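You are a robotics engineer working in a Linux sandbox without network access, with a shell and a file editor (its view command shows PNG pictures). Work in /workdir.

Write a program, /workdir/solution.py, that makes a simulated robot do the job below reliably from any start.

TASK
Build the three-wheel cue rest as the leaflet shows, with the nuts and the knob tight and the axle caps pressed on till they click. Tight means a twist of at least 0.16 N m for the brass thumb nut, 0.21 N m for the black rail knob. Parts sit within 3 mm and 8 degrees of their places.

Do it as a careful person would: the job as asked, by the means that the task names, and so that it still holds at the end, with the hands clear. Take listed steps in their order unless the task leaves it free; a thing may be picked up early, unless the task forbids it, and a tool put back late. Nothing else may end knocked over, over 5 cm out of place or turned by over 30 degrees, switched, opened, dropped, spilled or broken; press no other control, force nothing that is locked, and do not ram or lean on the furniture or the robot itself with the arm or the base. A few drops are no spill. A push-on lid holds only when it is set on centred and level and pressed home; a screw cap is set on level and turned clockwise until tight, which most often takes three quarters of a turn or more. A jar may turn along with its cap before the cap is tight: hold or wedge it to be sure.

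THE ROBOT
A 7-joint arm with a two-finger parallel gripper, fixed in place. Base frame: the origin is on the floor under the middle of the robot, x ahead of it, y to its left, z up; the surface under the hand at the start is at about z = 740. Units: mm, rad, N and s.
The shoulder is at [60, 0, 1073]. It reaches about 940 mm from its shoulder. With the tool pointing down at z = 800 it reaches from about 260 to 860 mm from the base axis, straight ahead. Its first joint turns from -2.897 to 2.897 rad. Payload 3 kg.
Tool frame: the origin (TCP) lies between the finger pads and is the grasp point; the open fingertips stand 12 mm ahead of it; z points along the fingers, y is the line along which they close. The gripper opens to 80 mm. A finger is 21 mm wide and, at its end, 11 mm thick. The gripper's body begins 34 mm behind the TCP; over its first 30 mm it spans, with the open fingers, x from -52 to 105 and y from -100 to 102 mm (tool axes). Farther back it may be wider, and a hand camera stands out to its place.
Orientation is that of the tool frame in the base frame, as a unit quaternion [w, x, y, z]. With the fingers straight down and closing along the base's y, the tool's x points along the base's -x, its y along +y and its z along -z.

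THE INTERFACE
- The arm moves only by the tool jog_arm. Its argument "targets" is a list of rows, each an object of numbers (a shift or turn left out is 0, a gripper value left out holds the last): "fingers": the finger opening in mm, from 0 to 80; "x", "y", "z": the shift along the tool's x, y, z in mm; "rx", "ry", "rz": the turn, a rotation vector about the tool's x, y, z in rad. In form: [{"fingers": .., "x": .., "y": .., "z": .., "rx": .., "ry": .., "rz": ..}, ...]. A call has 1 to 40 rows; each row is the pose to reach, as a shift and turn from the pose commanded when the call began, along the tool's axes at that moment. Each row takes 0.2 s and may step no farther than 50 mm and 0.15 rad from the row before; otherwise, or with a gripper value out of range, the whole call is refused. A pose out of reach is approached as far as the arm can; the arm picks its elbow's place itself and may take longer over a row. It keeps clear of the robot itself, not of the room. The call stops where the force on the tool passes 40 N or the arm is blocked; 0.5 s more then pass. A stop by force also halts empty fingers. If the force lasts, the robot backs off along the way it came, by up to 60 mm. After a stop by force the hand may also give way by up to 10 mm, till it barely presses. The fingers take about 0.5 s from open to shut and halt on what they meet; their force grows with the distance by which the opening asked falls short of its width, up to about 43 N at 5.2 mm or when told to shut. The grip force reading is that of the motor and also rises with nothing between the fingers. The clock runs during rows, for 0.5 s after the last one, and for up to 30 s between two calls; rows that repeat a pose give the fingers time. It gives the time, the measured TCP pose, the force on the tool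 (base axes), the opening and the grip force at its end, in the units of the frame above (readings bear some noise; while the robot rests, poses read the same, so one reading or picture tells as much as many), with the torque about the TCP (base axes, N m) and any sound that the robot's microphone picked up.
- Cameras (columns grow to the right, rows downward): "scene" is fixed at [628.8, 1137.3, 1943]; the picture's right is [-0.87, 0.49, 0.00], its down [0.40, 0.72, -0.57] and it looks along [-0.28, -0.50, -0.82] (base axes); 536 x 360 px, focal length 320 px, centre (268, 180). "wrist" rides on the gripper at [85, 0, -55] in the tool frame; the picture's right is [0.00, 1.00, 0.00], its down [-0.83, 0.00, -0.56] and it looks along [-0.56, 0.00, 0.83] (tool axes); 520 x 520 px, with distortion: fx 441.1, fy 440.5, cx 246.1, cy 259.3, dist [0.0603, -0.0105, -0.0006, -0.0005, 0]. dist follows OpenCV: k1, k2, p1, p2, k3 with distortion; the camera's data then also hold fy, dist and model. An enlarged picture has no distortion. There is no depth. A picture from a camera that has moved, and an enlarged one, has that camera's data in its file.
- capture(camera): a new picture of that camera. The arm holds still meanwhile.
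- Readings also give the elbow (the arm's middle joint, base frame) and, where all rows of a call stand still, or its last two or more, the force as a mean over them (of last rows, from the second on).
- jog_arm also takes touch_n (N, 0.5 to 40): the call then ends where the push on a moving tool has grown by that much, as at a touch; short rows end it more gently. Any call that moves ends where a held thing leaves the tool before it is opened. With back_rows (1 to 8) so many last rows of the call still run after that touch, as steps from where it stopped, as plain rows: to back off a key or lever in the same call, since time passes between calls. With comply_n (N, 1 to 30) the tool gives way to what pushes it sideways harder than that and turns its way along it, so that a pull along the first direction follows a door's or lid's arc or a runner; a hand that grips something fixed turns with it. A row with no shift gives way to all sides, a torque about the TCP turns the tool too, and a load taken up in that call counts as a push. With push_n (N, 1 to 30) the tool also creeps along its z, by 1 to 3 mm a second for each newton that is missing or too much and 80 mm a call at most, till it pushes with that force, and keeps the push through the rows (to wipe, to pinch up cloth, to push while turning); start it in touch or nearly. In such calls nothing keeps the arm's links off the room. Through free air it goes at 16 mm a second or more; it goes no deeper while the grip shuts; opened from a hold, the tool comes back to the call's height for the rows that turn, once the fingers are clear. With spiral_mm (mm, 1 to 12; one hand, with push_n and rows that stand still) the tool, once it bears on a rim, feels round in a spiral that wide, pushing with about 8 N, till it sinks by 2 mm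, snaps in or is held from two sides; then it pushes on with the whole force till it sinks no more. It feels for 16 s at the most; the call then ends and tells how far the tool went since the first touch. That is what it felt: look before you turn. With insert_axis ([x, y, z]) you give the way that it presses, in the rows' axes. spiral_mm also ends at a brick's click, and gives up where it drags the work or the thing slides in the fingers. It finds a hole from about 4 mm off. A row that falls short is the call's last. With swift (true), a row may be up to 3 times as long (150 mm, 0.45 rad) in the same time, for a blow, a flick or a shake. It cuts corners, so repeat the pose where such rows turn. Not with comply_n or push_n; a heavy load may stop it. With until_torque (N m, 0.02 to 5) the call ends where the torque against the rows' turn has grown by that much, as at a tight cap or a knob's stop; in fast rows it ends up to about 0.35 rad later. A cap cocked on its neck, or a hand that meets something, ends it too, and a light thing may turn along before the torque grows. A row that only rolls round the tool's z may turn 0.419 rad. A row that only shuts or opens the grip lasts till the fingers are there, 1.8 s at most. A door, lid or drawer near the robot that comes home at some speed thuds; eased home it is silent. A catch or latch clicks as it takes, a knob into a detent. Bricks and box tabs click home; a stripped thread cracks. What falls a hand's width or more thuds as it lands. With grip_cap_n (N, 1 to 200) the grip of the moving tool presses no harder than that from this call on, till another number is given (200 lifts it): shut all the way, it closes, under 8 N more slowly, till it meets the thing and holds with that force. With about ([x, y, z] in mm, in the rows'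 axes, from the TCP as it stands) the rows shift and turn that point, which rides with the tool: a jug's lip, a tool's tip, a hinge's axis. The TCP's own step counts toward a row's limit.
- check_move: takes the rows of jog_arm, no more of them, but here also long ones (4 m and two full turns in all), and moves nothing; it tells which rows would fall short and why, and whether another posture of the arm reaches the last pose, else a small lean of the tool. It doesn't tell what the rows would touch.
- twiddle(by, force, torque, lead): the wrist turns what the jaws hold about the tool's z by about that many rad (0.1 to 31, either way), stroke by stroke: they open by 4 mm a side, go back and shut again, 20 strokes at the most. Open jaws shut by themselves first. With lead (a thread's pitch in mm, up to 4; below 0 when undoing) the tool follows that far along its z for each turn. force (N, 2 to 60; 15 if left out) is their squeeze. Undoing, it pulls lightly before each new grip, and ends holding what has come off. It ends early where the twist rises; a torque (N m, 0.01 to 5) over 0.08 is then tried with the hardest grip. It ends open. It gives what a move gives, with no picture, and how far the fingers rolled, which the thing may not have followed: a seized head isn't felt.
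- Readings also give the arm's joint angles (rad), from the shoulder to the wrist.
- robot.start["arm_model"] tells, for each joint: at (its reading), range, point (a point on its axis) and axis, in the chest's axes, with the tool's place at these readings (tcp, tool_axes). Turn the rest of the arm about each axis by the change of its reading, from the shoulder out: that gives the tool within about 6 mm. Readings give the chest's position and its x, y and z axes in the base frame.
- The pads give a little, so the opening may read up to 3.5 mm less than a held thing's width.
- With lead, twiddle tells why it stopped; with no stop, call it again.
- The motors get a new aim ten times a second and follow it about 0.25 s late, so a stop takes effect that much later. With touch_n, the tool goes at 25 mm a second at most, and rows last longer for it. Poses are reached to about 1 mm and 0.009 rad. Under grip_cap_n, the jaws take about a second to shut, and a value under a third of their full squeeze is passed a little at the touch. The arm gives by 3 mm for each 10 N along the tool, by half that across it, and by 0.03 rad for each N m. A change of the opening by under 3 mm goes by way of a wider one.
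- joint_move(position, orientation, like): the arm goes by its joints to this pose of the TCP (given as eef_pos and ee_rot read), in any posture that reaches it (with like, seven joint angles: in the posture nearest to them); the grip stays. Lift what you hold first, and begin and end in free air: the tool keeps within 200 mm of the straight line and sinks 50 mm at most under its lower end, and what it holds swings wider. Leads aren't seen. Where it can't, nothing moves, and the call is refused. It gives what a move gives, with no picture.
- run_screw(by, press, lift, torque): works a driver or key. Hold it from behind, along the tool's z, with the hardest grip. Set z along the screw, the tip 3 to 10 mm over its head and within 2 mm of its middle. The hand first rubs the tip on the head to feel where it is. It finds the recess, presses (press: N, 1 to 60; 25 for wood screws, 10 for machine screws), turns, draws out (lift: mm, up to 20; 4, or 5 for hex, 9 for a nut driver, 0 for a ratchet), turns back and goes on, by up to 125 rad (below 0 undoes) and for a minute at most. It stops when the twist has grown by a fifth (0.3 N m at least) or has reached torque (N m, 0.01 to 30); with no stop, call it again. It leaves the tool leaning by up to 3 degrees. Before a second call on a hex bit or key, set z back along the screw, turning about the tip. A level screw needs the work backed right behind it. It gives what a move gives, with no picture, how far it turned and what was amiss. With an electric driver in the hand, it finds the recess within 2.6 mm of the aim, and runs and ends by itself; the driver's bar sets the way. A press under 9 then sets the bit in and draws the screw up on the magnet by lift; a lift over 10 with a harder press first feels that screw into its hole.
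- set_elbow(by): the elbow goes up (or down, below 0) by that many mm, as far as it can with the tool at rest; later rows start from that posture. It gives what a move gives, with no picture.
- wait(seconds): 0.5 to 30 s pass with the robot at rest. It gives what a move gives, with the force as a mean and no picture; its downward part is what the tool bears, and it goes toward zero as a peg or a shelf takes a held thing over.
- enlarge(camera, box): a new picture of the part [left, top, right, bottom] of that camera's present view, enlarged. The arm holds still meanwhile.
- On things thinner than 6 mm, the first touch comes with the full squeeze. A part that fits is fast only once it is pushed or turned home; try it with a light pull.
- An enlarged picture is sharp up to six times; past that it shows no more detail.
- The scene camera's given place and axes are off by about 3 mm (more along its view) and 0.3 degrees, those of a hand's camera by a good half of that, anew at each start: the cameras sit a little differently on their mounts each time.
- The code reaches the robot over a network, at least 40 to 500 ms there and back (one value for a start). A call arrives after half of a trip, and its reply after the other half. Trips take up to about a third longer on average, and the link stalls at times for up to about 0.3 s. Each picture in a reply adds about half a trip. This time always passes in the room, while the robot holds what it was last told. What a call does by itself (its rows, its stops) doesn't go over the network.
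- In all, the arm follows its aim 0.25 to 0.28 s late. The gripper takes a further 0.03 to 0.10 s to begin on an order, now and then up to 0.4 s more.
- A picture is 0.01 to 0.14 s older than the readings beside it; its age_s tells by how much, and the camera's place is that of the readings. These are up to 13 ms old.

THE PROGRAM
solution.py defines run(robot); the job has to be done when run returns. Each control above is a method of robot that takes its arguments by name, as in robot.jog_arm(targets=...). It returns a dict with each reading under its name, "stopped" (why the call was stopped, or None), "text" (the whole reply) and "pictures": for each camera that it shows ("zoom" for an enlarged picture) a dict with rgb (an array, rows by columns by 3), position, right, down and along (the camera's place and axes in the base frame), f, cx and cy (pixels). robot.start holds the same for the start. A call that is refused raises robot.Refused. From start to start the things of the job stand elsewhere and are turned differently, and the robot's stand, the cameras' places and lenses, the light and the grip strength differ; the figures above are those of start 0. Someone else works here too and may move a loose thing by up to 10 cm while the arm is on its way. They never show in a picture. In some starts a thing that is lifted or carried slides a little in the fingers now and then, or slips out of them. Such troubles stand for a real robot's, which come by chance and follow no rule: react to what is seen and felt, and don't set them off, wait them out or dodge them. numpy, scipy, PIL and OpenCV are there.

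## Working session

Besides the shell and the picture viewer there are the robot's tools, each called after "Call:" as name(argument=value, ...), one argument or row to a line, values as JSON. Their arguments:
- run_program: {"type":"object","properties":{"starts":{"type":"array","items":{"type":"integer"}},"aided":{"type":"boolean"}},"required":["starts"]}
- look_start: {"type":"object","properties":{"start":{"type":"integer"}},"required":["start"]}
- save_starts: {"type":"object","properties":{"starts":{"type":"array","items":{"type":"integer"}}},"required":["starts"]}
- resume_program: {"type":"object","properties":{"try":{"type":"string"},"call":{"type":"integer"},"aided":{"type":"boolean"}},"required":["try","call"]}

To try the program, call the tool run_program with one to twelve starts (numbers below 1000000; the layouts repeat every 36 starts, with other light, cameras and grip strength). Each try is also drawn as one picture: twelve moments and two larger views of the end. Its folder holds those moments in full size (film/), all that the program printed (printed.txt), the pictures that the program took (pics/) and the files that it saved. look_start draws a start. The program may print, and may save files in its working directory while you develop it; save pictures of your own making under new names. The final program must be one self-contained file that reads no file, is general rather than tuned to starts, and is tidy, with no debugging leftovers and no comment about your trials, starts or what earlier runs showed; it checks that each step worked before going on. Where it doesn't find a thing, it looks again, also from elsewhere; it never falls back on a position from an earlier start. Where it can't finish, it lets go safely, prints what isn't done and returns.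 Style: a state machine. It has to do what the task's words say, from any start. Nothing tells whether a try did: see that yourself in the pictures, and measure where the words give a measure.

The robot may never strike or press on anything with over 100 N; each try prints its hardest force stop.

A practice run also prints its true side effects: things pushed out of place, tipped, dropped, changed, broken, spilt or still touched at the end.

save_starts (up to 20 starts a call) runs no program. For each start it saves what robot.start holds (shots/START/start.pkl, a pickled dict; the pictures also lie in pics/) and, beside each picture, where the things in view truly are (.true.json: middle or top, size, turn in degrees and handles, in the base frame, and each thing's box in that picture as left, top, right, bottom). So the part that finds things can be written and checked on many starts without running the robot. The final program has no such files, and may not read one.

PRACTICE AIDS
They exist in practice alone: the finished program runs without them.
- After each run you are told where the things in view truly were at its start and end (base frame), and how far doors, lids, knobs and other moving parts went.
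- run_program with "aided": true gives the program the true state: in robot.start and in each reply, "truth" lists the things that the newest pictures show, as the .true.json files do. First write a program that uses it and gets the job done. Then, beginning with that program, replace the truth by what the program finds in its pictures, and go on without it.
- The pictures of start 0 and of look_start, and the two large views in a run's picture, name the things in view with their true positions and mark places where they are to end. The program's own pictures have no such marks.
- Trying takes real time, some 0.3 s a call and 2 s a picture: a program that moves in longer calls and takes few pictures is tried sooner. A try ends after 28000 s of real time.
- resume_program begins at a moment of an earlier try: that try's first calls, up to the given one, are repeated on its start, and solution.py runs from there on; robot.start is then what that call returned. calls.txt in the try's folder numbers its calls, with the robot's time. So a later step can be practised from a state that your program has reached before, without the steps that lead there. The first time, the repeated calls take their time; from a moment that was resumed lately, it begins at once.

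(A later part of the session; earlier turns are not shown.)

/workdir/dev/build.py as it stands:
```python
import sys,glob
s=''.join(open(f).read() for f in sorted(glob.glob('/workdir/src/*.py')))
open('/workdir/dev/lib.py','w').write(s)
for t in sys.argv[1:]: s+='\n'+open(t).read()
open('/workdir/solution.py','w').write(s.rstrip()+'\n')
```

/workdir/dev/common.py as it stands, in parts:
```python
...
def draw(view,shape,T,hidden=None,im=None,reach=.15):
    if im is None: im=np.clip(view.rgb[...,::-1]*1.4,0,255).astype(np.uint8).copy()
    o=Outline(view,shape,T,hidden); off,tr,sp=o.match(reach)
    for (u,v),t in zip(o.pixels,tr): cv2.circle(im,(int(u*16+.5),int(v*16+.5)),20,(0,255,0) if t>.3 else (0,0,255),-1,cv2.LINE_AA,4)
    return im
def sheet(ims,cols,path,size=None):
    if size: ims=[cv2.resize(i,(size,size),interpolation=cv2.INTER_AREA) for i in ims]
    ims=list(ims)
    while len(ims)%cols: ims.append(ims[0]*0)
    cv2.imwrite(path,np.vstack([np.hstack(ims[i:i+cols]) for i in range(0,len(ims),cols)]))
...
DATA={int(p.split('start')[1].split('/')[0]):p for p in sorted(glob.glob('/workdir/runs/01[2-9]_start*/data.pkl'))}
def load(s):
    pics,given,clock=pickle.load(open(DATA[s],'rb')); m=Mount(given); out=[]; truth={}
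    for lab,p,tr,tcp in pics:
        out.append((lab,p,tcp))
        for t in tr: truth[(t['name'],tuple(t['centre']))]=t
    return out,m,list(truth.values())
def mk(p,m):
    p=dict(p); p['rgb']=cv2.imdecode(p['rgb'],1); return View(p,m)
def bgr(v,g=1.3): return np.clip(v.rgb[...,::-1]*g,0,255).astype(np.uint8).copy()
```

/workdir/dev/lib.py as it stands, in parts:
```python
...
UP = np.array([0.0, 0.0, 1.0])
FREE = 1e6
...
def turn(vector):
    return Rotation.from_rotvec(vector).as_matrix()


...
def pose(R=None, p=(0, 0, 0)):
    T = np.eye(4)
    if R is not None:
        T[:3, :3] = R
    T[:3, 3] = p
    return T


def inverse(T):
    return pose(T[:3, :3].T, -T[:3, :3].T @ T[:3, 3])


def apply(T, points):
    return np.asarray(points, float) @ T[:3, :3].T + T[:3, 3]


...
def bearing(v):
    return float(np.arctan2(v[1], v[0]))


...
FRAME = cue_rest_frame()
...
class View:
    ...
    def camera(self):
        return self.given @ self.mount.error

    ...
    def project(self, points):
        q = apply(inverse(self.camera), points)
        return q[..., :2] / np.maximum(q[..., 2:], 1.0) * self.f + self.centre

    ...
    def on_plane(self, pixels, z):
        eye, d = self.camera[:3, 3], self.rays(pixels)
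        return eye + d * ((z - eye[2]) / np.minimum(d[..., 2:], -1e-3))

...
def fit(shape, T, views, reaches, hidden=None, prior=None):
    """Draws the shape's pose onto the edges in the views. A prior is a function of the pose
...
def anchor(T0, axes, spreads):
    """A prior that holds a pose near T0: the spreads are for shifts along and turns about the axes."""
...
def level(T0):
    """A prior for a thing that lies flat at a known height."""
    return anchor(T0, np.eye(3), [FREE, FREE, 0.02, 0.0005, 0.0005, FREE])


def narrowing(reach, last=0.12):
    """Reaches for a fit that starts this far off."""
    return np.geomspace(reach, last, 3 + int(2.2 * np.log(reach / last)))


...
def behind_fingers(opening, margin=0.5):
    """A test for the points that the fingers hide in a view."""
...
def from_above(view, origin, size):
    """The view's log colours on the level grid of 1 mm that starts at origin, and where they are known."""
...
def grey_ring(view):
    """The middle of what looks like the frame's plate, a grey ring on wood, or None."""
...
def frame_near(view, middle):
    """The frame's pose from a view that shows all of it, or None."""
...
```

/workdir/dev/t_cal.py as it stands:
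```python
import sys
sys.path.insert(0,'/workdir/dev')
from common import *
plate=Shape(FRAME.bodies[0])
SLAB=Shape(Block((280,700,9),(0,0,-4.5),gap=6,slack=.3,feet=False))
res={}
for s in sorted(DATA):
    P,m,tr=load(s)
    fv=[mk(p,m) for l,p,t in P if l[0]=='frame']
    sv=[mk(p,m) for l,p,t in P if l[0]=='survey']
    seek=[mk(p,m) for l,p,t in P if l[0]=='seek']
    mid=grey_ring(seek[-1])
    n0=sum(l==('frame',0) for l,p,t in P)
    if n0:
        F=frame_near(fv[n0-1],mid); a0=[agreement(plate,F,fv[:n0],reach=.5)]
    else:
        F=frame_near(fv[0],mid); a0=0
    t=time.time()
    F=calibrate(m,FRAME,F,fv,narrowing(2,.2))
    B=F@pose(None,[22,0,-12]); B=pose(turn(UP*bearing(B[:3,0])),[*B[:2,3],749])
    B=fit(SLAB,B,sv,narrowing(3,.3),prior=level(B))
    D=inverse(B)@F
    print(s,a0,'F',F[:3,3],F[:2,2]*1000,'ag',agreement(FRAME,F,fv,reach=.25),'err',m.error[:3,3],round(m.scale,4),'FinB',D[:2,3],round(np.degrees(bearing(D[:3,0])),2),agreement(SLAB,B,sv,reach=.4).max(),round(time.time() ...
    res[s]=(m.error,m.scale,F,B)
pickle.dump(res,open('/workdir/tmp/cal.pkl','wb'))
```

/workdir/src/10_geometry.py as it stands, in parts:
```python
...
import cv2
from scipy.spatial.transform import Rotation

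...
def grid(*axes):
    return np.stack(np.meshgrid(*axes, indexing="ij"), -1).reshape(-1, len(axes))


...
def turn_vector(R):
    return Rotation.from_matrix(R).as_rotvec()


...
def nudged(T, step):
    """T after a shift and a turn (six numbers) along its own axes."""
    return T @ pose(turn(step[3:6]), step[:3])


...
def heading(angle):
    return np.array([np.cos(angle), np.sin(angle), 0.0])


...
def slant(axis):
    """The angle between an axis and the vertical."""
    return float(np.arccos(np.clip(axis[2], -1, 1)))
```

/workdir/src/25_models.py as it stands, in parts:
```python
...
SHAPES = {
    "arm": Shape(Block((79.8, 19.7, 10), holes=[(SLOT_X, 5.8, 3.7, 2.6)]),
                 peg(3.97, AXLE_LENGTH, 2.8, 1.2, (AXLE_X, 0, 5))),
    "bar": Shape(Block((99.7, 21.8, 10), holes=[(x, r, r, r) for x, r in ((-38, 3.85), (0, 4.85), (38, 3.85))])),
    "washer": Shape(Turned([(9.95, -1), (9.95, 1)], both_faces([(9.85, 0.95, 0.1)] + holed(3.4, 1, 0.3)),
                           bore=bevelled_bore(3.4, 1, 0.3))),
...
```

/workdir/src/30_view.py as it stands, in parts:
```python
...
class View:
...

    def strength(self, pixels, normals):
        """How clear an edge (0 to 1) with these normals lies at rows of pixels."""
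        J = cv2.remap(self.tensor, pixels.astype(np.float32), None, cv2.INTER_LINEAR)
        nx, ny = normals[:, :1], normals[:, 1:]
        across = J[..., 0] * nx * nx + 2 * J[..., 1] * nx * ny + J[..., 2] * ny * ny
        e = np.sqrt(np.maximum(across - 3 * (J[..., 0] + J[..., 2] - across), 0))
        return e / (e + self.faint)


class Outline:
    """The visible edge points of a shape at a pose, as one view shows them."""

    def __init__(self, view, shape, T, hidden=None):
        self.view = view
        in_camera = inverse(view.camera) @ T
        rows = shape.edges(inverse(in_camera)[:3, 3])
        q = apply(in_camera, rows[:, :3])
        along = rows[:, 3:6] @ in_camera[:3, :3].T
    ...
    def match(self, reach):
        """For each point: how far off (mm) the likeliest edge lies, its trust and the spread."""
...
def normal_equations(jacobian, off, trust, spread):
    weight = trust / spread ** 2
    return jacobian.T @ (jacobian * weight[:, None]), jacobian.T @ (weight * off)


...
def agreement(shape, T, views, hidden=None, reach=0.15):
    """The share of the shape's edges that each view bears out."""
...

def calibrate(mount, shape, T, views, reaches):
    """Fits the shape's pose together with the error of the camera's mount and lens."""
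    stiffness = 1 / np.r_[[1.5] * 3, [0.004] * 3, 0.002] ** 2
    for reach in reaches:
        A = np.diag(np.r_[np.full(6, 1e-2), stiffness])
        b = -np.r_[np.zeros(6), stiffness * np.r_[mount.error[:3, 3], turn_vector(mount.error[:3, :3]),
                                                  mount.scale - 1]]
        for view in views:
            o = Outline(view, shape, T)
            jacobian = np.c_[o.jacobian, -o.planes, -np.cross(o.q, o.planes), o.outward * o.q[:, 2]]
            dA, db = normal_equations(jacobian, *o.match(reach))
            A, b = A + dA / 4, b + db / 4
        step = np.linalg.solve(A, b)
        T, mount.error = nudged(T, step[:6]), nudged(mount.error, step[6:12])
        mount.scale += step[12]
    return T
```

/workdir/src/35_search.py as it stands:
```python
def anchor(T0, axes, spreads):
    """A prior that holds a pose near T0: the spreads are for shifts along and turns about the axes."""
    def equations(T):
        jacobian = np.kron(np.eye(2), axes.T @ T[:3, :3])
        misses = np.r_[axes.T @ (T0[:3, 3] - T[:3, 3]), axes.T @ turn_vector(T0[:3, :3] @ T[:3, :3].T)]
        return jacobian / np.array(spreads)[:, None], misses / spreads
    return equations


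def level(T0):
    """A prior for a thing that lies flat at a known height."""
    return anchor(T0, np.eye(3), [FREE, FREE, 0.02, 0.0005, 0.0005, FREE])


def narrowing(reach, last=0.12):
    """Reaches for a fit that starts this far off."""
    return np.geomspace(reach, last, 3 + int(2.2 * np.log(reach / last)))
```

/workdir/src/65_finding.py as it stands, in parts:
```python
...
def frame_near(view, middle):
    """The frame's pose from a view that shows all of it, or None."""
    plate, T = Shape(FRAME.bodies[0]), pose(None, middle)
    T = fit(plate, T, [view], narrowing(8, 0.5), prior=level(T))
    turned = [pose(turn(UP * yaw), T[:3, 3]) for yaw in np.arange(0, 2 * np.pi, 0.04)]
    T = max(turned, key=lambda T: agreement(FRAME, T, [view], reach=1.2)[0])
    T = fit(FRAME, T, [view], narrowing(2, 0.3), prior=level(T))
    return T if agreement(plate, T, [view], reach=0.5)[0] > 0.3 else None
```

```bash
cd /workdir && python3 - <<'E'
import sys
sys.path.insert(0,'/workdir/dev')
from common import *
import lib
ag=lib.agreement; last=[]
def spy(S,T,v,**k):
    r=ag(S,T,v,**k); last[:]=[T,r]; return r
lib.agreement=spy
ims=[]
for s in sorted(DATA)[1:]:
    P,m,tr=load(s)
    for i,(l,p,t) in enumerate(P):
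        if l==('frame',0):
            mid=grey_ring(mk(P[i-1][1],m)); v=mk(p,m); F=frame_near(v,mid)
            print(s,mid,F is not None,last[0][:2,3],round(np.degrees(bearing(last[0][:3,0])),1),last[1])
            if F is None or last[1][0]<.4: ims.append(draw(v,FRAME,last[0],reach=.5))
sheet(ims[:4],2,'/workdir/tmp/a.jpg')
E
```

```text
1 [255.363 459.207 761.   ] True [264.46 459.85] 45.3 [0.302]
2 [553.108 139.402 761.   ] True [560.467 138.862] -0.1 [0.556]
3 [361.808 493.912 761.   ] True [367.418 497.315] 45.2 [0.62]
4 [558.224  84.021 761.   ] True [563.16   90.614] 0.0 [0.593]
5 [328.165 526.29  761.   ] True [332.983 530.826] 45.1 [0.454]
6 [440.624 498.649 761.   ] True [440.608 494.359] 45.4 [0.574]
7 [363.511 490.632 761.   ] True [370.562 494.142] 45.3 [0.302]
8 [326.747 454.64  761.   ] False [332.124 458.826] 45.2 [0.287]
8 [334.476 452.12  761.   ] True [331.912 458.785] 45.2 [0.303]
9 [322.952 531.002 761.   ] True [328.569 534.214] 45.0 [0.608]
10 [331.044 384.664 761.   ] True [335.057 389.255] 45.2 [0.476]
11 [659.265 190.649 761.   ] True [661.073 189.377] 0.1 [0.33]
12 [ 597.866 -258.193  761.   ] True [ 602.181 -262.742] -45.3 [0.603]
```

View /workdir/tmp/a.jpg

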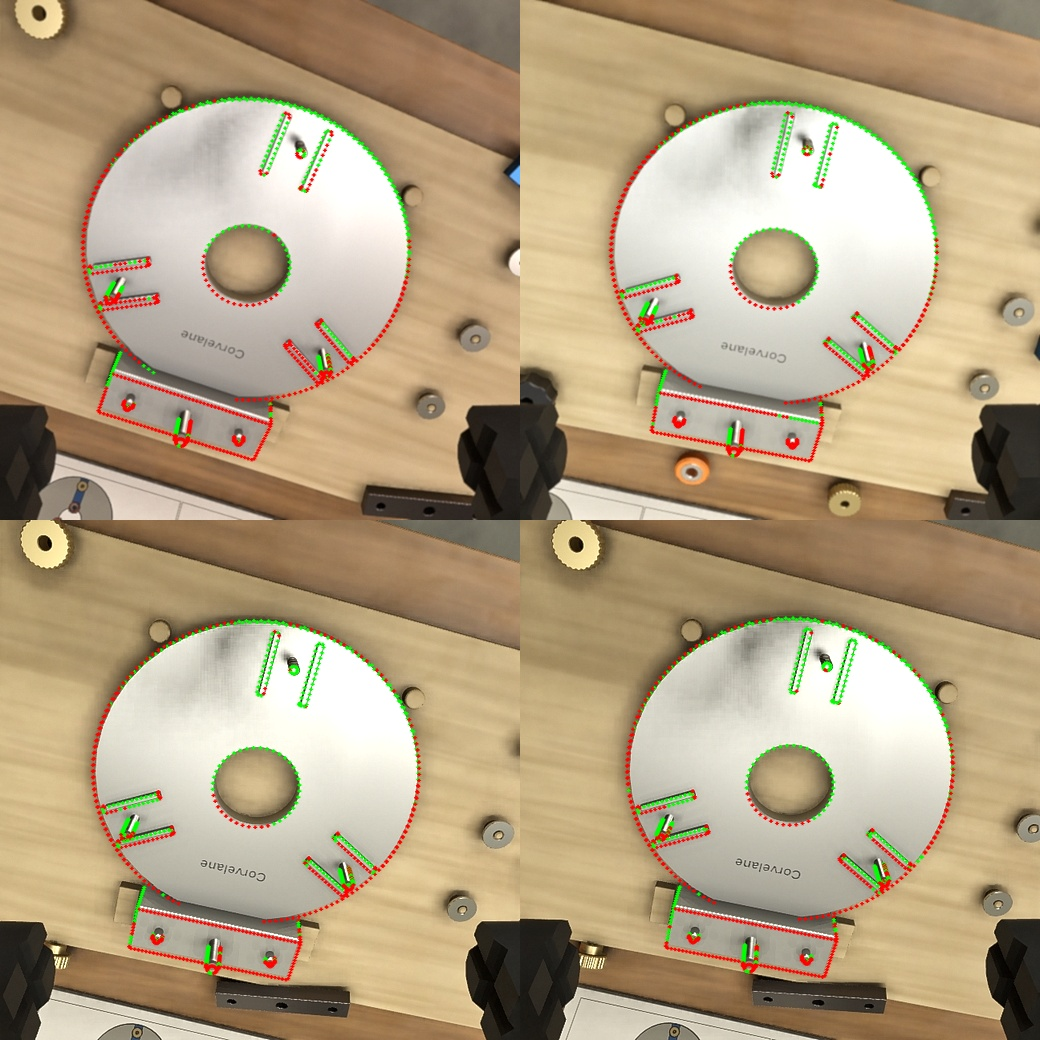

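```bash
cd /workdir && python3 - <<'E'
s=open('/workdir/src/65_finding.py').read()
s=s.replace("""    T = fit(plate, T, [view], narrowing(8, 0.5), prior=level(T))
""","""    roughly_level = anchor(T, np.eye(3), [FREE, FREE, 3, 0.005, 0.005, FREE])
    T = fit(plate, T, [view], narrowing(8, 0.5), prior=roughly_level)
""").replace("turned = [pose(turn(UP * yaw), T[:3, 3]) for","turned = [T @ pose(turn(UP * yaw)) for").replace("narrowing(2, 0.3), prior=level(T))","narrowing(2, 0.3), prior=roughly_level)")
open('/workdir/src/65_finding.py','w').write(s)
E
python3 dev/build.py; python3 dev/t_cal.py 2>&1 | cut -c1-250
```

```text
Traceback (most recent call last):
  File "/workdir/dev/t_cal.py", line 19, in <module>
    F=calibrate(m,FRAME,F,fv,narrowing(2,.2))
  File "/workdir/dev/lib.py", line 397, in calibrate
    o = Outline(view, shape, T)
  File "/workdir/dev/lib.py", line 324, in __init__
    in_camera = inverse(view.camera) @ T
                ~~~~~~~~~~~~~~~~~~~~~^~~
ValueError: matmul: Input operand 1 does not have enough dimensions (has 0, gufunc core with signature (n?,k),(k,m?)->(n?,m?) requires 1)
```

```bash
cd /workdir && sed -i 's/mid=grey_ring(seek\[-1\])/mid=grey_ring(seek[-1 if s else 0])/' dev/t_cal.py; python3 dev/t_cal.py 2>&1 | cut -c1-250
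```

```text
0 0 F [ 495.659 -298.446  764.415] [1.062 0.148] ag [0.458 0.518 0.557] err [0.675 0.682 0.101] 0.9992 FinB [-22.974   0.162] -0.19 0.6689677223366105 0.3
1 [array([0.614])] F [262.607 460.174 761.237] [-0.865  0.073] ag [0.414 0.424 0.448 0.497] err [ 0.032  1.013 -4.487] 0.9974 FinB [-21.252   0.248] 0.07 0.6668364631384057 0.5
2 [array([0.607])] F [560.792 139.382 761.413] [0.519 0.552] ag [0.437 0.48  0.484 0.542] err [ 0.042 -0.083 -0.395] 0.999 FinB [-21.421  -0.007] 0.21 0.6119131566368844 0.3
3 [array([0.615])] F [367.759 495.487 763.674] [3.059 0.674] ag [0.434 0.453 0.509 0.553] err [-0.997  0.584 -1.753] 0.9984 FinB [-21.919  -0.229] 0.2 0.6531642572566431 0.3
4 [array([0.613])] F [561.443  89.658 762.077] [0.771 0.714] ag [0.439 0.47  0.528 0.55 ] err [-1.597 -0.193 -1.563] 0.9991 FinB [-21.813  -0.524] 0.33 0.6096152509074972 0.3
5 [array([0.615])] F [333.256 530.945 762.415] [2.116 1.252] ag [0.408 0.436 0.481 0.517] err [ 0.313  0.468 -2.61 ] 0.9984 FinB [-21.784  -0.033] 0.11 0.6627688930256735 0.3
6 [array([0.618])] F [439.629 495.759 761.14 ] [-0.5    0.628] ag [0.444 0.465 0.521 0.568] err [-0.435  1.867  1.455] 1.0 FinB [-21.454  -0.082] 0.27 0.5854796907722153 0.3
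7 [array([0.589])] F [368.645 495.434 755.018] [  7.271 -14.251] ag [0.388 0.413 0.288 0.33 ] err [0.911 0.129 0.702] 1.0008 FinB [-21.634   2.643] 0.21 0.6734436903726849 0.3
8 [array([0.615, 0.633])] F [332.547 460.701 760.984] [ 0.828 -0.302] ag [0.456 0.456 0.494 0.536 0.554] err [ 0.11   1.711 -2.519] 0.998 FinB [-21.799  -0.028] 0.01 0.6344210526575378 0.4
9 [array([0.606])] F [329.998 532.665 759.016] [8.13  4.228] ag [0.379 0.196 0.221 0.147] err [-1.666  0.21  -0.17 ] 1.0016 FinB [-21.871  -0.169] -0.11 0.6559695058731223 0.3
10 [array([0.575])] F [333.218 389.373 762.82 ] [-0.223  0.813] ag [0.383 0.408 0.467 0.513] err [ 1.094 -0.039 -0.372] 1.001 FinB [-22.192   0.413] 0.0 0.6530078302030119 0.3
11 [array([0.598])] F [661.24  190.643 764.789] [-0.91  -3.106] ag [0.371 0.399 0.448 0.473] err [0.225 2.232 1.404] 0.9998 FinB [-22.765  -0.088] 0.31 0.6075148999521415 0.5
12 [array([0.611])] F [ 601.146 -263.258  764.362] [1.034 1.716] ag [0.405 0.431 0.453 0.503] err [-0.529  0.907 -1.786] 0.998 FinB [-22.284   0.259] 0.01 0.681539332045989 0.5
```

```bash
cd /workdir && python3 - <<'E'
s=open('/workdir/src/30_view.py').read()
a=s.index('def calibrate(')
s=s[:a]+'''def calibrate(mount, shape, T, views, reaches, prior):
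    """Fits the shape's pose together with the error of the camera's mount and lens."""
    stiffness = 1 / np.array([2, 2, 3.5, 0.004, 0.004, 0.004, 0.002]) ** 2
    for reach in reaches:
        jacobian, misses = prior(T)
        A = block_diag(jacobian.T @ jacobian, np.diag(stiffness))
        b = np.r_[jacobian.T @ misses,
                  -stiffness * np.r_[mount.error[:3, 3], turn_vector(mount.error[:3, :3]), mount.scale - 1]]
        for view in views:
            o = Outline(view, shape, T)
            jacobian = np.c_[o.jacobian, -o.planes, -np.cross(o.q, o.planes), o.outward * o.q[:, 2]]
            dA, db = normal_equations(jacobian, *o.match(reach))
            A, b = A + dA / 4, b + db / 4
        step = np.linalg.solve(A, b)
        T, mount.error = nudged(T, step[:6]), nudged(mount.error, step[6:12])
        mount.scale += step[12]
    return T


'''
open('/workdir/src/30_view.py','w').write(s)
s=open('/workdir/src/10_geometry.py').read()
s=s.replace("from scipy.spatial","from scipy.linalg import block_diag\nfrom scipy.spatial")
open('/workdir/src/10_geometry.py','w').write(s)
s=open('/workdir/dev/t_cal.py').read()
s=s.replace("F=calibrate(m,FRAME,F,fv,narrowing(2,.2))","F=pose(turn(UP*bearing(F[:3,0])),[*F[:2,3],761]); F=calibrate(m,FRAME,F,fv,np.repeat(narrowing(4,.2),2),level(F))").replace("F[:2,2]*1000,","").replace("print(s,a0,","print(s,").replace("round(m.scale,4)","(turn_vector(m.error[:3,:3])*1000).round(1),round(m.scale,4)")
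open('/workdir/dev/t_cal.py','w').write(s)
E
python3 dev/build.py; python3 dev/t_cal.py 2>&1 | cut -c1-250
```

```text
0 F [ 495.75  -298.423  761.001] ag [0.466 0.513 0.545] err [ 0.76  -1.097  3.122] [ 0.9 -0.  -0.7] 0.9991 FinB [-21.272   1.517] -0.22 0.5891016128106533 0.5
1 F [262.675 460.207 761.001] ag [0.411 0.43  0.452 0.501] err [ 0.06   0.595 -4.71 ] [ 0.   3.3 -4.3] 0.999 FinB [-21.251   0.266] 0.19 0.6468517675598767 0.6
2 F [560.793 139.386 761.   ] ag [0.435 0.482 0.482 0.541] err [ 0.013 -0.396 -0.012] [-2.4  1.5 -3.1] 0.9991 FinB [-21.257   0.022] 0.22 0.5658630632255507 0.6
3 F [367.694 495.499 761.002] ag [0.431 0.453 0.489 0.536] err [-1.062 -0.934  0.564] [ 2.1 -0.6 -2.7] 0.9988 FinB [-20.999  -0.139] 0.31 0.5768313867089695 0.7
4 F [561.456  89.668 761.001] ag [0.432 0.471 0.528 0.546] err [-1.742 -0.969 -0.72 ] [ 2.2  3.1 -5.2] 0.9997 FinB [-21.231  -0.484] 0.34 0.6471689139949828 0.6
5 F [333.249 530.971 761.001] ag [0.398 0.439 0.478 0.503] err [ 0.388 -0.495 -1.446] [-1.6 -2.3 -3.4] 0.9991 FinB [-21.562   0.143] 0.12 0.6634032117086683 0.6
6 F [439.628 495.765 761.   ] ag [0.444 0.466 0.516 0.569] err [-0.44   1.797  1.778] [ 5.1  5.1 -0.2] 0.9996 FinB [-21.368  -0.093] 0.26 0.5664749863127487 0.6
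7 F [368.323 496.056 761.001] ag [0.388 0.422 0.437 0.507] err [ 1.875  1.549 -4.704] [ 1.6  1.  -4.4] 0.9999 FinB [-21.904   0.229] 0.18 0.6071990641843202 0.7
8 F [332.549 460.707 761.   ] ag [0.457 0.455 0.494 0.536 0.552] err [ 0.164  1.777 -2.729] [-1.4  0.  -0.2] 0.9987 FinB [-21.791   0.051] -0.02 0.6049620091943521 0.7
9 F [332.019 531.371 761.001] ag [0.386 0.39  0.455 0.458] err [-4.298  0.497 -0.383] [ 5.  -0.1 -5.8] 0.9997 FinB [-21.298  -0.365] 0.34 0.5953619753693745 0.6
10 F [333.196 389.421 761.001] ag [0.375 0.415 0.467 0.51 ] err [ 1.121 -1.21   1.328] [1.8 0.8 1.2] 1.0012 FinB [-21.748   0.477] -0.02 0.655616833554172 0.6
11 F [661.247 190.732 761.001] ag [0.385 0.394 0.433 0.461] err [0.106 0.21  4.72 ] [ 3.7  2.  -4.8] 1.0003 FinB [-21.441  -0.397] 0.4 0.598674946107015 0.6
12 F [ 601.194 -263.276  761.002] ag [0.392 0.435 0.438 0.495] err [-0.568 -1.382  0.952] [-0.6 -0.7 -4. ] 0.9994 FinB [-21.924   0.266] 0.09 0.6761556693397944 0.6
```

```bash
cd /workdir && cat >> dev/common.py <<'E'
def loaded(s):
    P,m,tr=load(s); m.error,m.scale,F,B=pickle.load(open('/workdir/tmp/cal.pkl','rb'))[s]
    return P,m,tr,F,B
E
python3 - <<'E'
import sys
sys.path.insert(0,'/workdir/dev')
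from common import *
rows=[]
for s in (2,5,9):
    P,m,tr,F,B=loaded(s)
    sv=[mk(p,m) for l,p,t in P if l[0]=='survey']
    org=B@pose(None,[-240,-520,3]); out=np.zeros((520,1040,3),np.float32); best=np.full((520,1040),1e9)
    for i,v in enumerate(sv):
        if i%5==0: continue
        c,k=from_above(v,org,(520,1040))
        e=apply(inverse(org),v.camera[:3,3]); g=np.mgrid[:520,:1040]; d=np.where(k,np.abs(g[1]-e[1])+i*.01,1e9)
        out[d<best]=c[d<best]; best=np.minimum(d,best)
    rows.append(np.clip((np.exp(out)-8)[...,::-1]*1.3,0,255).astype(np.uint8))
cv2.imwrite('/workdir/tmp/a.jpg',np.vstack(rows))
E
```

```text
(no output)
```

View /workdir/tmp/a.jpg

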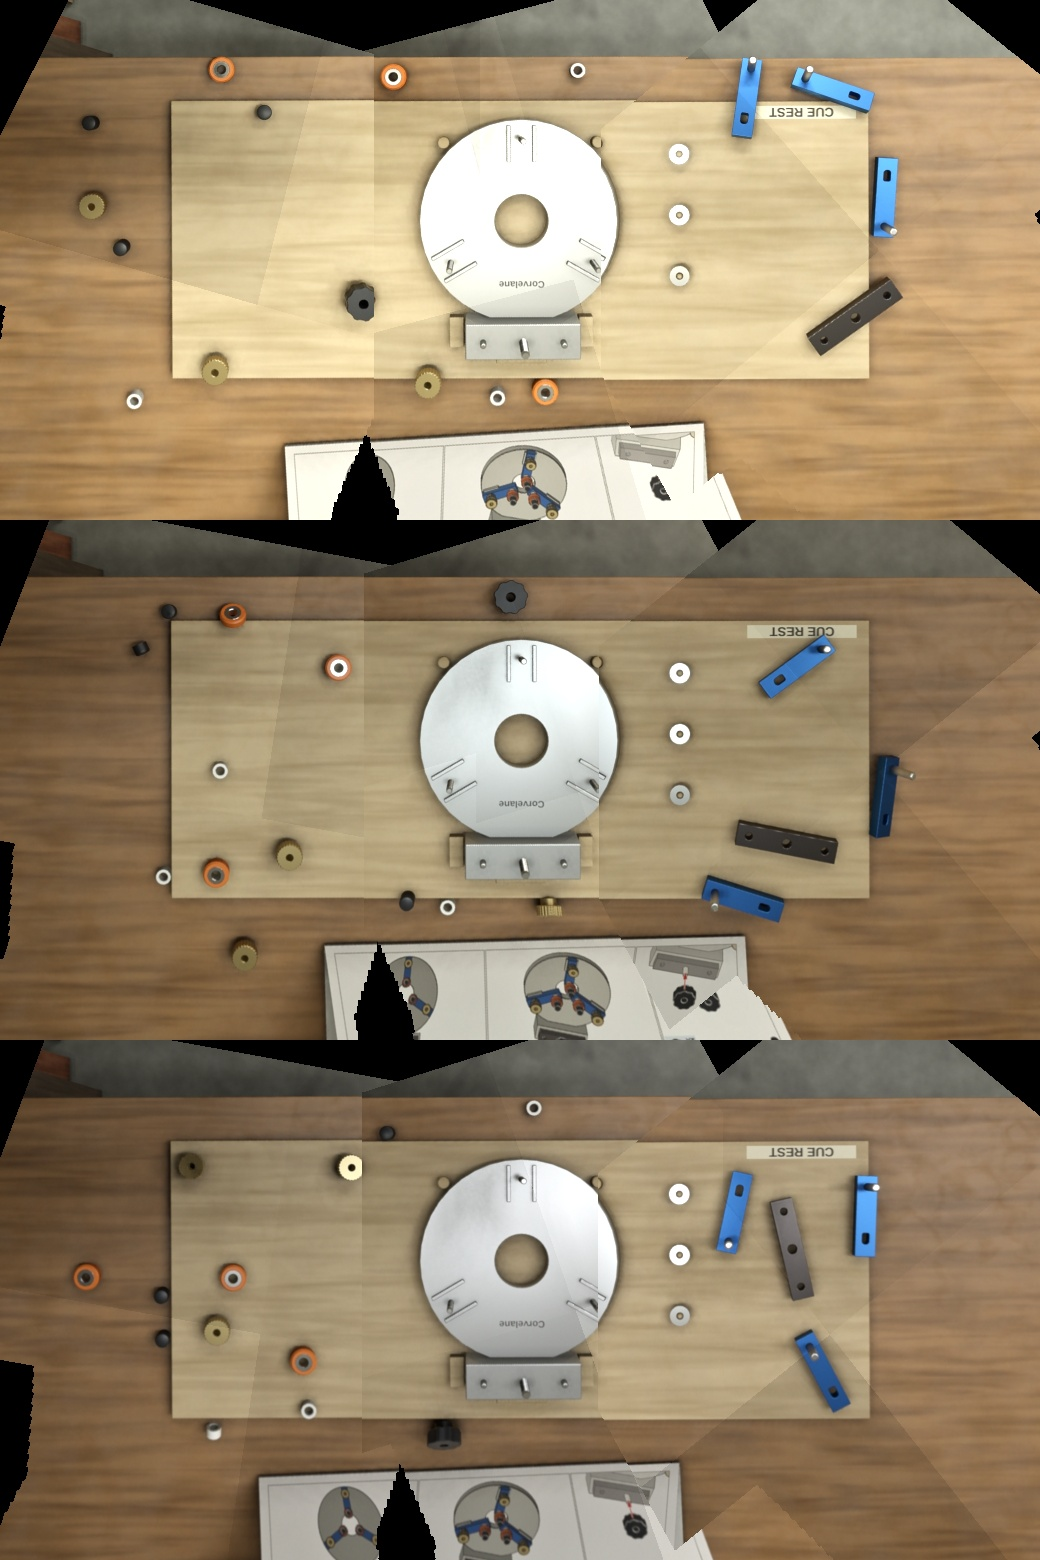

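```bash
cd /workdir && cat > dev/t_col.py <<'E'
import sys
sys.path.insert(0,'/workdir/dev')
from common import *
KIND=lambda n:[k for k in ('arm','bar','washer','spacer','wheel','cap','nut','knob','frame','board','leaflet') if n.endswith(k)][0]
RAD=dict(arm=6,bar=7,washer=8,spacer=6.5,wheel=12,cap=6,nut=11,knob=14)
pts={k:[] for k in list(RAD)+['board','table']}; ref=[]
rng=np.random.default_rng(0)
for s in sorted(DATA):
    P,m,tr,F,B=loaded(s)
    for i,(l,p,t) in enumerate(P):
        if l[0] not in('survey','part') or (l[0]=='part' and p['f']>500): continue
        v=mk(p,m)
        org=B@pose(None,[-185,-500,3]); c,k=from_above(v,org,(360,1000))
        g=np.mgrid[:360,:1000]; x,y=g[0]-185,g[1]-500
        fr=np.hypot(x+22,y)<140
        onb=(abs(x)<135)&(abs(y)<345)&k&~fr; ont=((abs(x)>146)|(abs(y)>356))&k
        if onb.sum()<3000: continue
        b=np.median(c[onb],0)
        if ont.sum()>3000: ref.append(np.r_[s,b,np.median(c[ont],0)-b]); pts['table'].append(c[ont][rng.integers(0,ont.sum(),40)]-b)
        pts['board'].append(c[onb][rng.integers(0,onb.sum(),40)]-b)
        for t in tr:
            kd=KIND(t['name'])
            if kd not in RAD: continue
            cen=np.array(t['centre'],float)
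            if kd=='arm': cen[2]-=10
            q=apply(inverse(org),v.on_plane(v.project(cen),752))
            mm=(np.hypot(g[0]-q[0],g[1]-q[1])<RAD[kd])
            if mm.sum() and k[mm].all(): pts[kd].append(c[mm][rng.integers(0,mm.sum(),25)]-b)
ref=np.array(ref); print('board logs',ref[:,1:4].mean(0),'RG,GB',(ref[:,1]-ref[:,2]).mean(),(ref[:,1]-ref[:,2]).std(),(ref[:,2]-ref[:,3]).mean(),(ref[:,2]-ref[:,3]).std(),'table',ref[:,4:].mean(0),ref[:,4:].std(0))
pickle.dump(pts,open('/workdir/tmp/pts.pkl','wb'))
col=dict(arm=(255,100,0),bar=(120,60,120),washer=(200,200,0),spacer=(255,255,255),wheel=(0,120,255),cap=(0,0,255),nut=(0,255,255),knob=(200,0,255),board=(0,200,0),table=(0,90,0))
im=np.full((700,1400,3),30,np.uint8)
for kd,a in pts.items():
    a=np.vstack(a); a=a[rng.integers(0,len(a),1500)]
    u=a[:,0]-a[:,1]; w=a[:,1]-a[:,2]; L=a.mean(1)
    for x,y in zip(350+u*400,350-w*400): cv2.circle(im,(int(x),int(y)),1,col[kd],-1)
    for x,y in zip(1050+(u+w)*250,200-L*250): cv2.circle(im,(int(x),int(y)),1,col[kd],-1)
for t in np.arange(-.8,.81,.2):
    cv2.putText(im,f'{t:.1f}',(int(350+t*400)-12,690),0,.4,(255,255,255)); cv2.putText(im,f'{t:.1f}',(2,int(350-t*400)),0,.4,(255,255,255))
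for t in np.arange(-1.8,1.3,.3):
    cv2.putText(im,f'{t:.1f}',(int(1050+t*250)-12,690),0,.4,(255,255,255)) if t>-1.3 else 0; cv2.putText(im,f'{t:.1f}',(1360,int(200-t*250)),0,.4,(255,255,255))
cv2.imwrite('/workdir/tmp/a.png',im)
E
python3 dev/t_col.py
```

```text
board logs [4.981 4.859 4.592] RG,GB 0.12211454 0.041448213 0.26722795 0.03414157 table [-0.262 -0.384 -0.461] [0.1   0.113 0.136]
```

View /workdir/tmp/a.png

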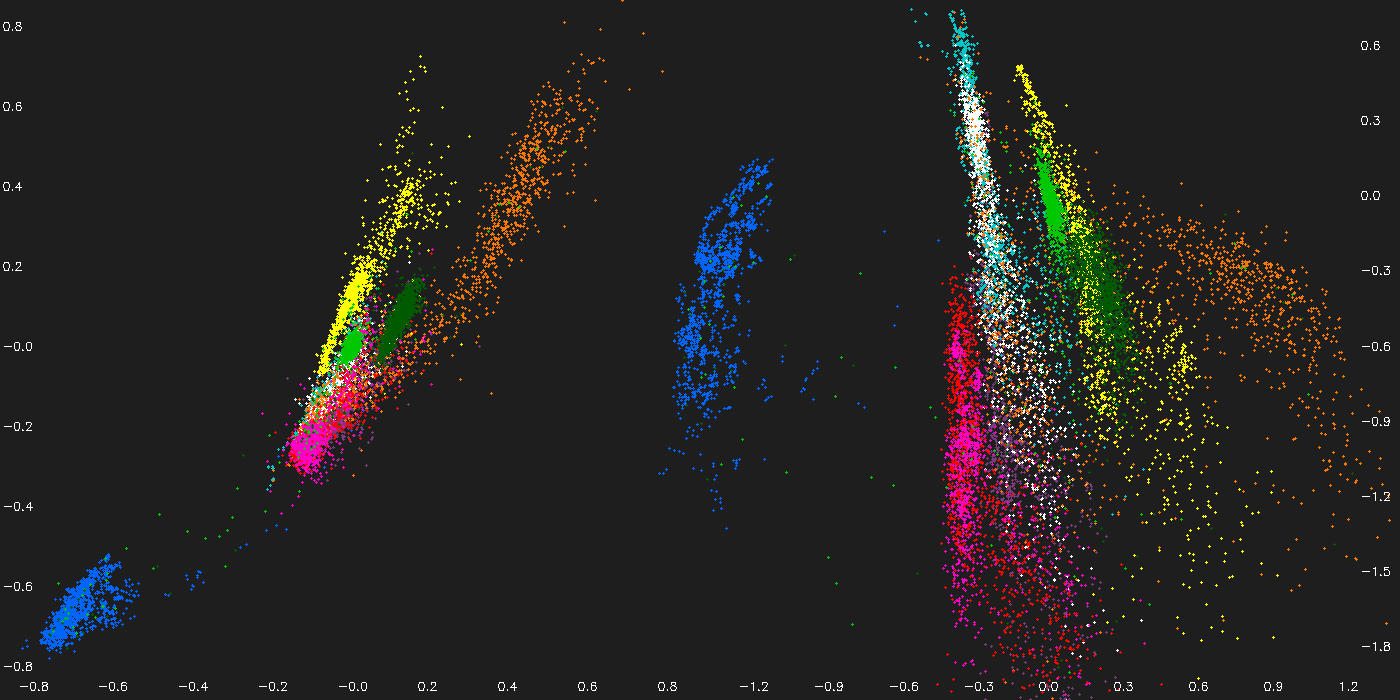

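```bash
cd /workdir && cat >> src/35_search.py <<'E'
class EdgeField:
    """A view's edges by direction, in cells of about `grain` mm, for scoring an outline at many places."""
    WAYS = 8

    def __init__(self, view, places, grain):
        self.view, self.middle = view, places.mean(0)
        self.cell = max(1.0, grain * view.f / apply(inverse(view.camera), self.middle)[2])
        shifts = np.round((view.project(places) - view.project(self.middle)) / self.cell).astype(int)
        reach = np.abs(shifts).max()
        self.shifts, layers = shifts + reach, []
        for angle in np.arange(self.WAYS) * np.pi / self.WAYS:
            layer = view.clarity(view.tensor, np.cos(angle), np.sin(angle), 1.5).astype(np.float32) ** 2
            layer = cv2.dilate(layer, np.ones((int(self.cell / 2) * 2 + 1,) * 2, np.uint8))
            layer = cv2.resize(layer, None, fx=1 / self.cell, fy=1 / self.cell, interpolation=cv2.INTER_AREA)
            layers.append(np.pad(layer - 0.3, reach + 1))
        self.windows = sliding_window_view(np.array(layers), (2 * reach + 1,) * 2, axis=(1, 2))

    def scores(self, shape, R, hidden):
        outline = Outline(self.view, shape, pose(R, self.middle), hidden)
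        way = np.round(np.arctan2(*outline.normals.T[::-1]) / np.pi * self.WAYS).astype(int) % self.WAYS
        column, line = ((outline.pixels + 0.5) / self.cell + 1).astype(int).T
        total = np.tensordot(outline.length.astype(np.float32), self.windows[way, line, column], 1)
        return total[self.shifts[:, 1], self.shifts[:, 0]]


def merit(shape, T, views, hidden=None):
    """How much edge the views bear out, less a charge for the edges that they don't."""
    outlines = [Outline(view, shape, T, hidden) for view in views]
    return sum(((o.match(0.15)[1] - 0.22) * o.length).sum() for o in outlines)


def search(shape, views, turns, places, hidden=None, prior=None, grain=0.7, keep=10):
    """The pose that suits the views best, sought from these orientations and places."""
    fields = [EdgeField(view, places, grain) for view in views]
    seeds = []
    for R in turns:
        scores = sum(field.scores(shape, R, hidden) for field in fields)
        seeds.append((scores.max(), pose(R, places[scores.argmax()])))
    seeds.sort(key=lambda seed: -seed[0])
    fits = [fit(shape, T, views, narrowing(1.3 * grain, 0.2), hidden, prior) for _, T in seeds[:keep]]
    return fit(shape, max(fits, key=lambda T: merit(shape, T, views, hidden)), views, narrowing(0.3), hidden, prior)


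E
python3 - <<'E'
s=open('/workdir/src/10_geometry.py').read()
s=s.replace("from scipy.linalg","from numpy.lib.stride_tricks import sliding_window_view\nfrom scipy.linalg")
open('/workdir/src/10_geometry.py','w').write(s)
s=open('/workdir/src/30_view.py').read()
a=s.index("    def strength(self"); b=s.index("class Outline")
s=s[:a]+'''    def clarity(self, J, nx, ny, strict=3.0):
        """How clear (0 to 1) an edge with this normal is where the gradients' products are J."""
        across = J[..., 0] * nx * nx + 2 * J[..., 1] * nx * ny + J[..., 2] * ny * ny
        e = np.sqrt(np.maximum(across - strict * (J[..., 0] + J[..., 2] - across), 0))
        return e / (e + self.faint)

    def strength(self, pixels, normals):
        J = cv2.remap(self.tensor, pixels.astype(np.float32), None, cv2.INTER_LINEAR)
        return self.clarity(J, normals[:, :1], normals[:, 1:])


'''+s[b:]
open('/workdir/src/30_view.py','w').write(s)
E
cat >> src/65_finding.py <<'E'


def orientations(kind, yaw):
    """Every way that a part may lie; a long one points along yaw, one way or the other."""
    if kind in LONG:
        rolls = (0, 0.35, -0.35, 0.7, -0.7, 1.57) + ((-1.57, 2.8, 3.14, -2.8) if kind == "arm" else ())
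        ends = (0, np.pi) if kind == "arm" else (0,)
        return [Rotation.from_euler("ZYX", [yaw + end + off, pitch, roll]).as_matrix()
                for end in ends for off in (0, 0.12, -0.12) for pitch in (0, 0.2, -0.2) for roll in rolls]
    tilts = np.linspace(0, np.pi, 13)[:7 if kind in REVERSIBLE else 13]
    return [turn(heading(a) * tilt) for tilt in tilts
            for a in np.linspace(0, 2 * np.pi, max(1, round(22 * np.sin(tilt))), endpoint=False)]
E
cat >> src/25_models.py <<'E'
LONG = ("arm", "bar")
REVERSIBLE = ("bar", "washer", "spacer", "wheel")


E
python3 - <<'E'
s=open('/workdir/src/25_models.py').read()
s=s.replace("}\n\n\nLONG","}\nLONG"); open('/workdir/src/25_models.py','w').write(s)
E
cat > dev/t_search.py <<'E'
import sys
sys.path.insert(0,'/workdir/dev')
from common import *
from multiprocessing import Pool
cv2.setNumThreads(1)
KIND=lambda n:[k for k in ('arm','bar','washer','spacer','wheel','cap','nut','knob') if n.endswith(k)][0]
def one(s):
    rng=np.random.default_rng(s); out=[]
    P,m,tr,F,B=loaded(s); groups={}
    for i,(l,p,t) in enumerate(P):
        if l[0]=='part' and P[i-1][0]==l: groups.setdefault(l[1:3],[]).append(p)
    for (name,c),ps in groups.items():
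        if len(ps)<2: continue
        k=KIND(name); S=SHAPES[k]; vs=[mk(p,m) for p in ps]
        t=[t for t in tr if t['name']==name and tuple(t['centre'])==c][0]
        seed=np.array(c)+rng.uniform(-3,3,3); seed[2]=752
        r=np.arange(-9,9.1,1.); places=grid(r,r,np.arange(-10,13.))+seed
        t0=time.time(); hid=behind_fingers(80)
        T=search(S,vs,orientations(k,np.radians(t['yaw']+rng.uniform(-6,6))),places,hid,grain=1. if k in LONG else .7)
        pts=apply(T,S.surface); mid=(pts.min(0)+pts.max(0))/2
        tl=np.degrees(slant(T[:3,2])); tt=t.get('tilt',0)
        if k in REVERSIBLE: tl=min(tl,180-tl); tt=min(tt,180-tt)
        err=np.linalg.norm((mid-c)[:2 if k!='arm' or tt<3 else 0]); zerr=pts[:,2].min()-t['foot_top_z'][0]
        bad=abs(tl-tt)>4 or err>2.5 or abs(zerr)>1.5
        out.append((s,k,c,round(tl,1),tt,round(err,1),round(zerr,1),agreement(S,T,vs,hid).round(2),round(time.time()-t0,1),bad,[cv2.resize(draw(v,S,T,hid),(260,260),interpolation=cv2.INTER_AREA) for v in vs]))
    return out
if __name__=='__main__':
    R=[x for o in Pool(2).map(one,[int(a) for a in sys.argv[1:]] or sorted(DATA)) for x in o]
    for k in SHAPES:
        r=[x for x in R if x[1]==k]; a=np.array([x[7].mean() for x in r if not x[9]])
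        print(k,len(r),'bad',sum(x[9] for x in r),'agree min/med',a.min().round(2),np.median(a).round(2),'zerr',np.median([x[6] for x in r]),'t',np.mean([x[8] for x in r]).round(1))
    bad=[x for x in R if x[9]]
    for x in bad: print(*x[:2],np.array(x[2]),*x[3:9])
    if bad: sheet([i for x in bad[:15] for i in x[10]],6,'/workdir/tmp/a.jpg')
    sheet([x[10][0] for x in R if x[4]>10 and not x[9]][:30],6,'/workdir/tmp/b.jpg')
E
python3 dev/build.py; export OMP_NUM_THREADS=1 OPENBLAS_NUM_THREADS=1; time python3 dev/t_search.py
```

```text
arm 25 bad 2 agree min/med 0.45 0.55 zerr 0.0 t 0.7
bar 13 bad 1 agree min/med 0.48 0.55 zerr -0.3 t 0.4
washer 13 bad 0 agree min/med 0.48 0.56 zerr 0.4 t 0.3
spacer 22 bad 0 agree min/med 0.42 0.52 zerr 0.4 t 0.4
wheel 20 bad 2 agree min/med 0.38 0.47 zerr 0.5 t 0.6
cap 24 bad 0 agree min/med 0.44 0.52 zerr 0.45 t 0.5
nut 24 bad 2 agree min/med 0.34 0.4 zerr 0.3 t 0.7
knob 8 bad 2 agree min/med 0.52 0.58 zerr 0.35 t 0.8
0 knob [ 306. -305.  753.] 41.2 42 1.6 5.2 [0.46 0.61] 0.8
2 arm [429. 452. 763.] 164.5 16 0.0 -20.7 [0.61 0.61] 0.8
3 arm [275. 686. 766.] 179.7 0 0.5 -24.4 [0.64 0.63] 0.6
4 bar [447. 400. 754.] 3.3 0 0.9 -1.7 [0.49 0.49] 0.5
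5 nut [433. 671. 751.] 54.5 55 2.6 7.3 [0.57 0.56] 0.8
8 knob [627. 243. 750.] 6.2 6 0.7 1.5 [0.53 0.55] 1.1
8 wheel [562. 465. 752.] 44.8 44 0.8 4.6 [0.45 0.51] 0.6
8 nut [530. 503. 752.] 58.4 59 2.1 8.1 [0.57 0.59] 0.5
11 wheel [ 714. -233.  745.] 5.1 0 0.3 -0.0 [0.31 0.34] 0.5
real	0m49.809s
user	1m28.623s
sys	0m0.523s
```

View /workdir/tmp/a.jpg

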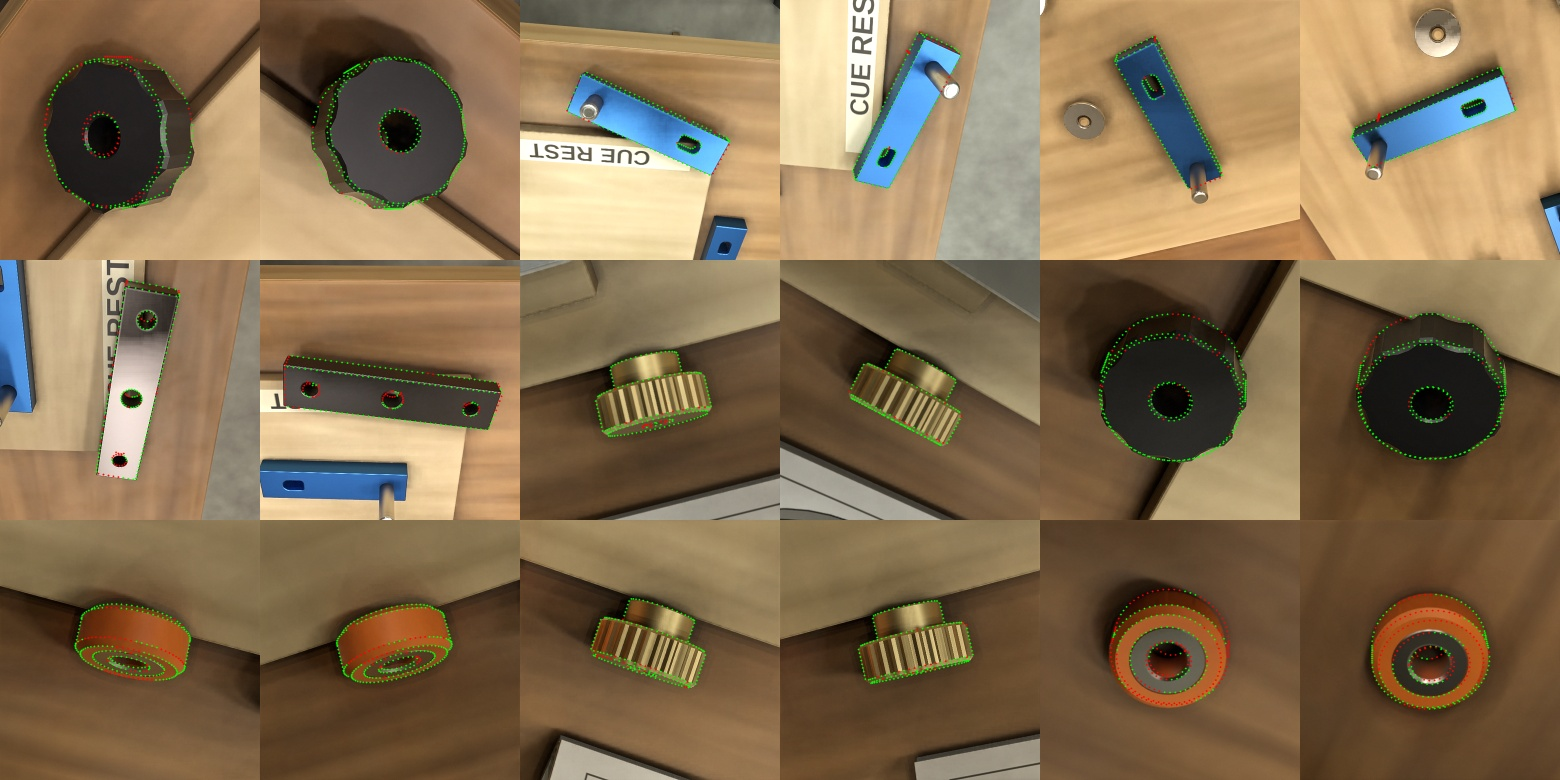

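```bash
cd /workdir && python3 - <<'E'
import sys
sys.path.insert(0,'/workdir/dev')
from common import *
# fixtures: rectified close views around the frame and the posts
P,m,tr,F,B=loaded(3)
ims=[]
for l,p,t in P:
    if l[0]=='frame':
        v=mk(p,m); S=3
        org=B@pose(None,[-140,-110,11]); M=inverse(v.camera)@org; K=np.array([[v.f,0,v.centre[0]],[0,v.f,v.centre[1]],[0,0,1]]); H=K@M[:3,[1,0,3]]@np.diag([1/S,1/S,1])
        im=cv2.warpPerspective(bgr(v),H,(220*S,280*S),flags=cv2.INTER_LINEAR|cv2.WARP_INVERSE_MAP)
        def rect(x0,x1,y0,y1): cv2.rectangle(im,(int((y0+110)*S),int((x0+140)*S)),(int((y1+110)*S),int((x1+140)*S)),(0,0,255))
        for sy in (-1,1):
            cv2.circle(im,(int((sy*76.5+110)*S),int((-98+140)*S)),int(6.5*S),(0,0,255)); rect(74,104,sy*56,sy*68)
        rect(106,118,-24,24)
        ims.append(im)
cv2.imwrite('/workdir/tmp/a.jpg',np.hstack([ims[0],ims[3]]))
for s in (1,3,5):
    P,m,tr,F,B=loaded(s); print([apply(inverse(B),t['centre']).round(1) for t in tr if 'washer' in t['name']])
E
python3 - <<'E'
import sys
sys.path.insert(0,'/workdir/dev')
from common import *
import glob
sheet([cv2.imread(f) for f in ['/workdir/runs/008_start18/d006_washer.jpg','/workdir/runs/008_start18/d007_washer_hand.jpg','/workdir/runs/008_start18/d009_washer_down.jpg','/workdir/runs/008_start18/d029_cap_hand.jpg','/workdir/runs/008_start18/d002_arm_hand.jpg','/workdir/runs/008_start18/d045_end.jpg']],3,'/workdir/tmp/b.jpg',420)
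E
```

```text
[array([-87.6, 161.1,   9. ]), array([-27.5, 160.4,   9. ]), array([ 32.6, 161.1,   9. ])]
[array([-86.2, 159.1,   9. ]), array([-26.1, 159.8,   9. ]), array([ 33.3, 159.8,   9. ])]
[array([-87.5, 160.9,   8.9]), array([-27.4, 160.1,   9. ]), array([ 32. , 160.1,   9. ])]
```

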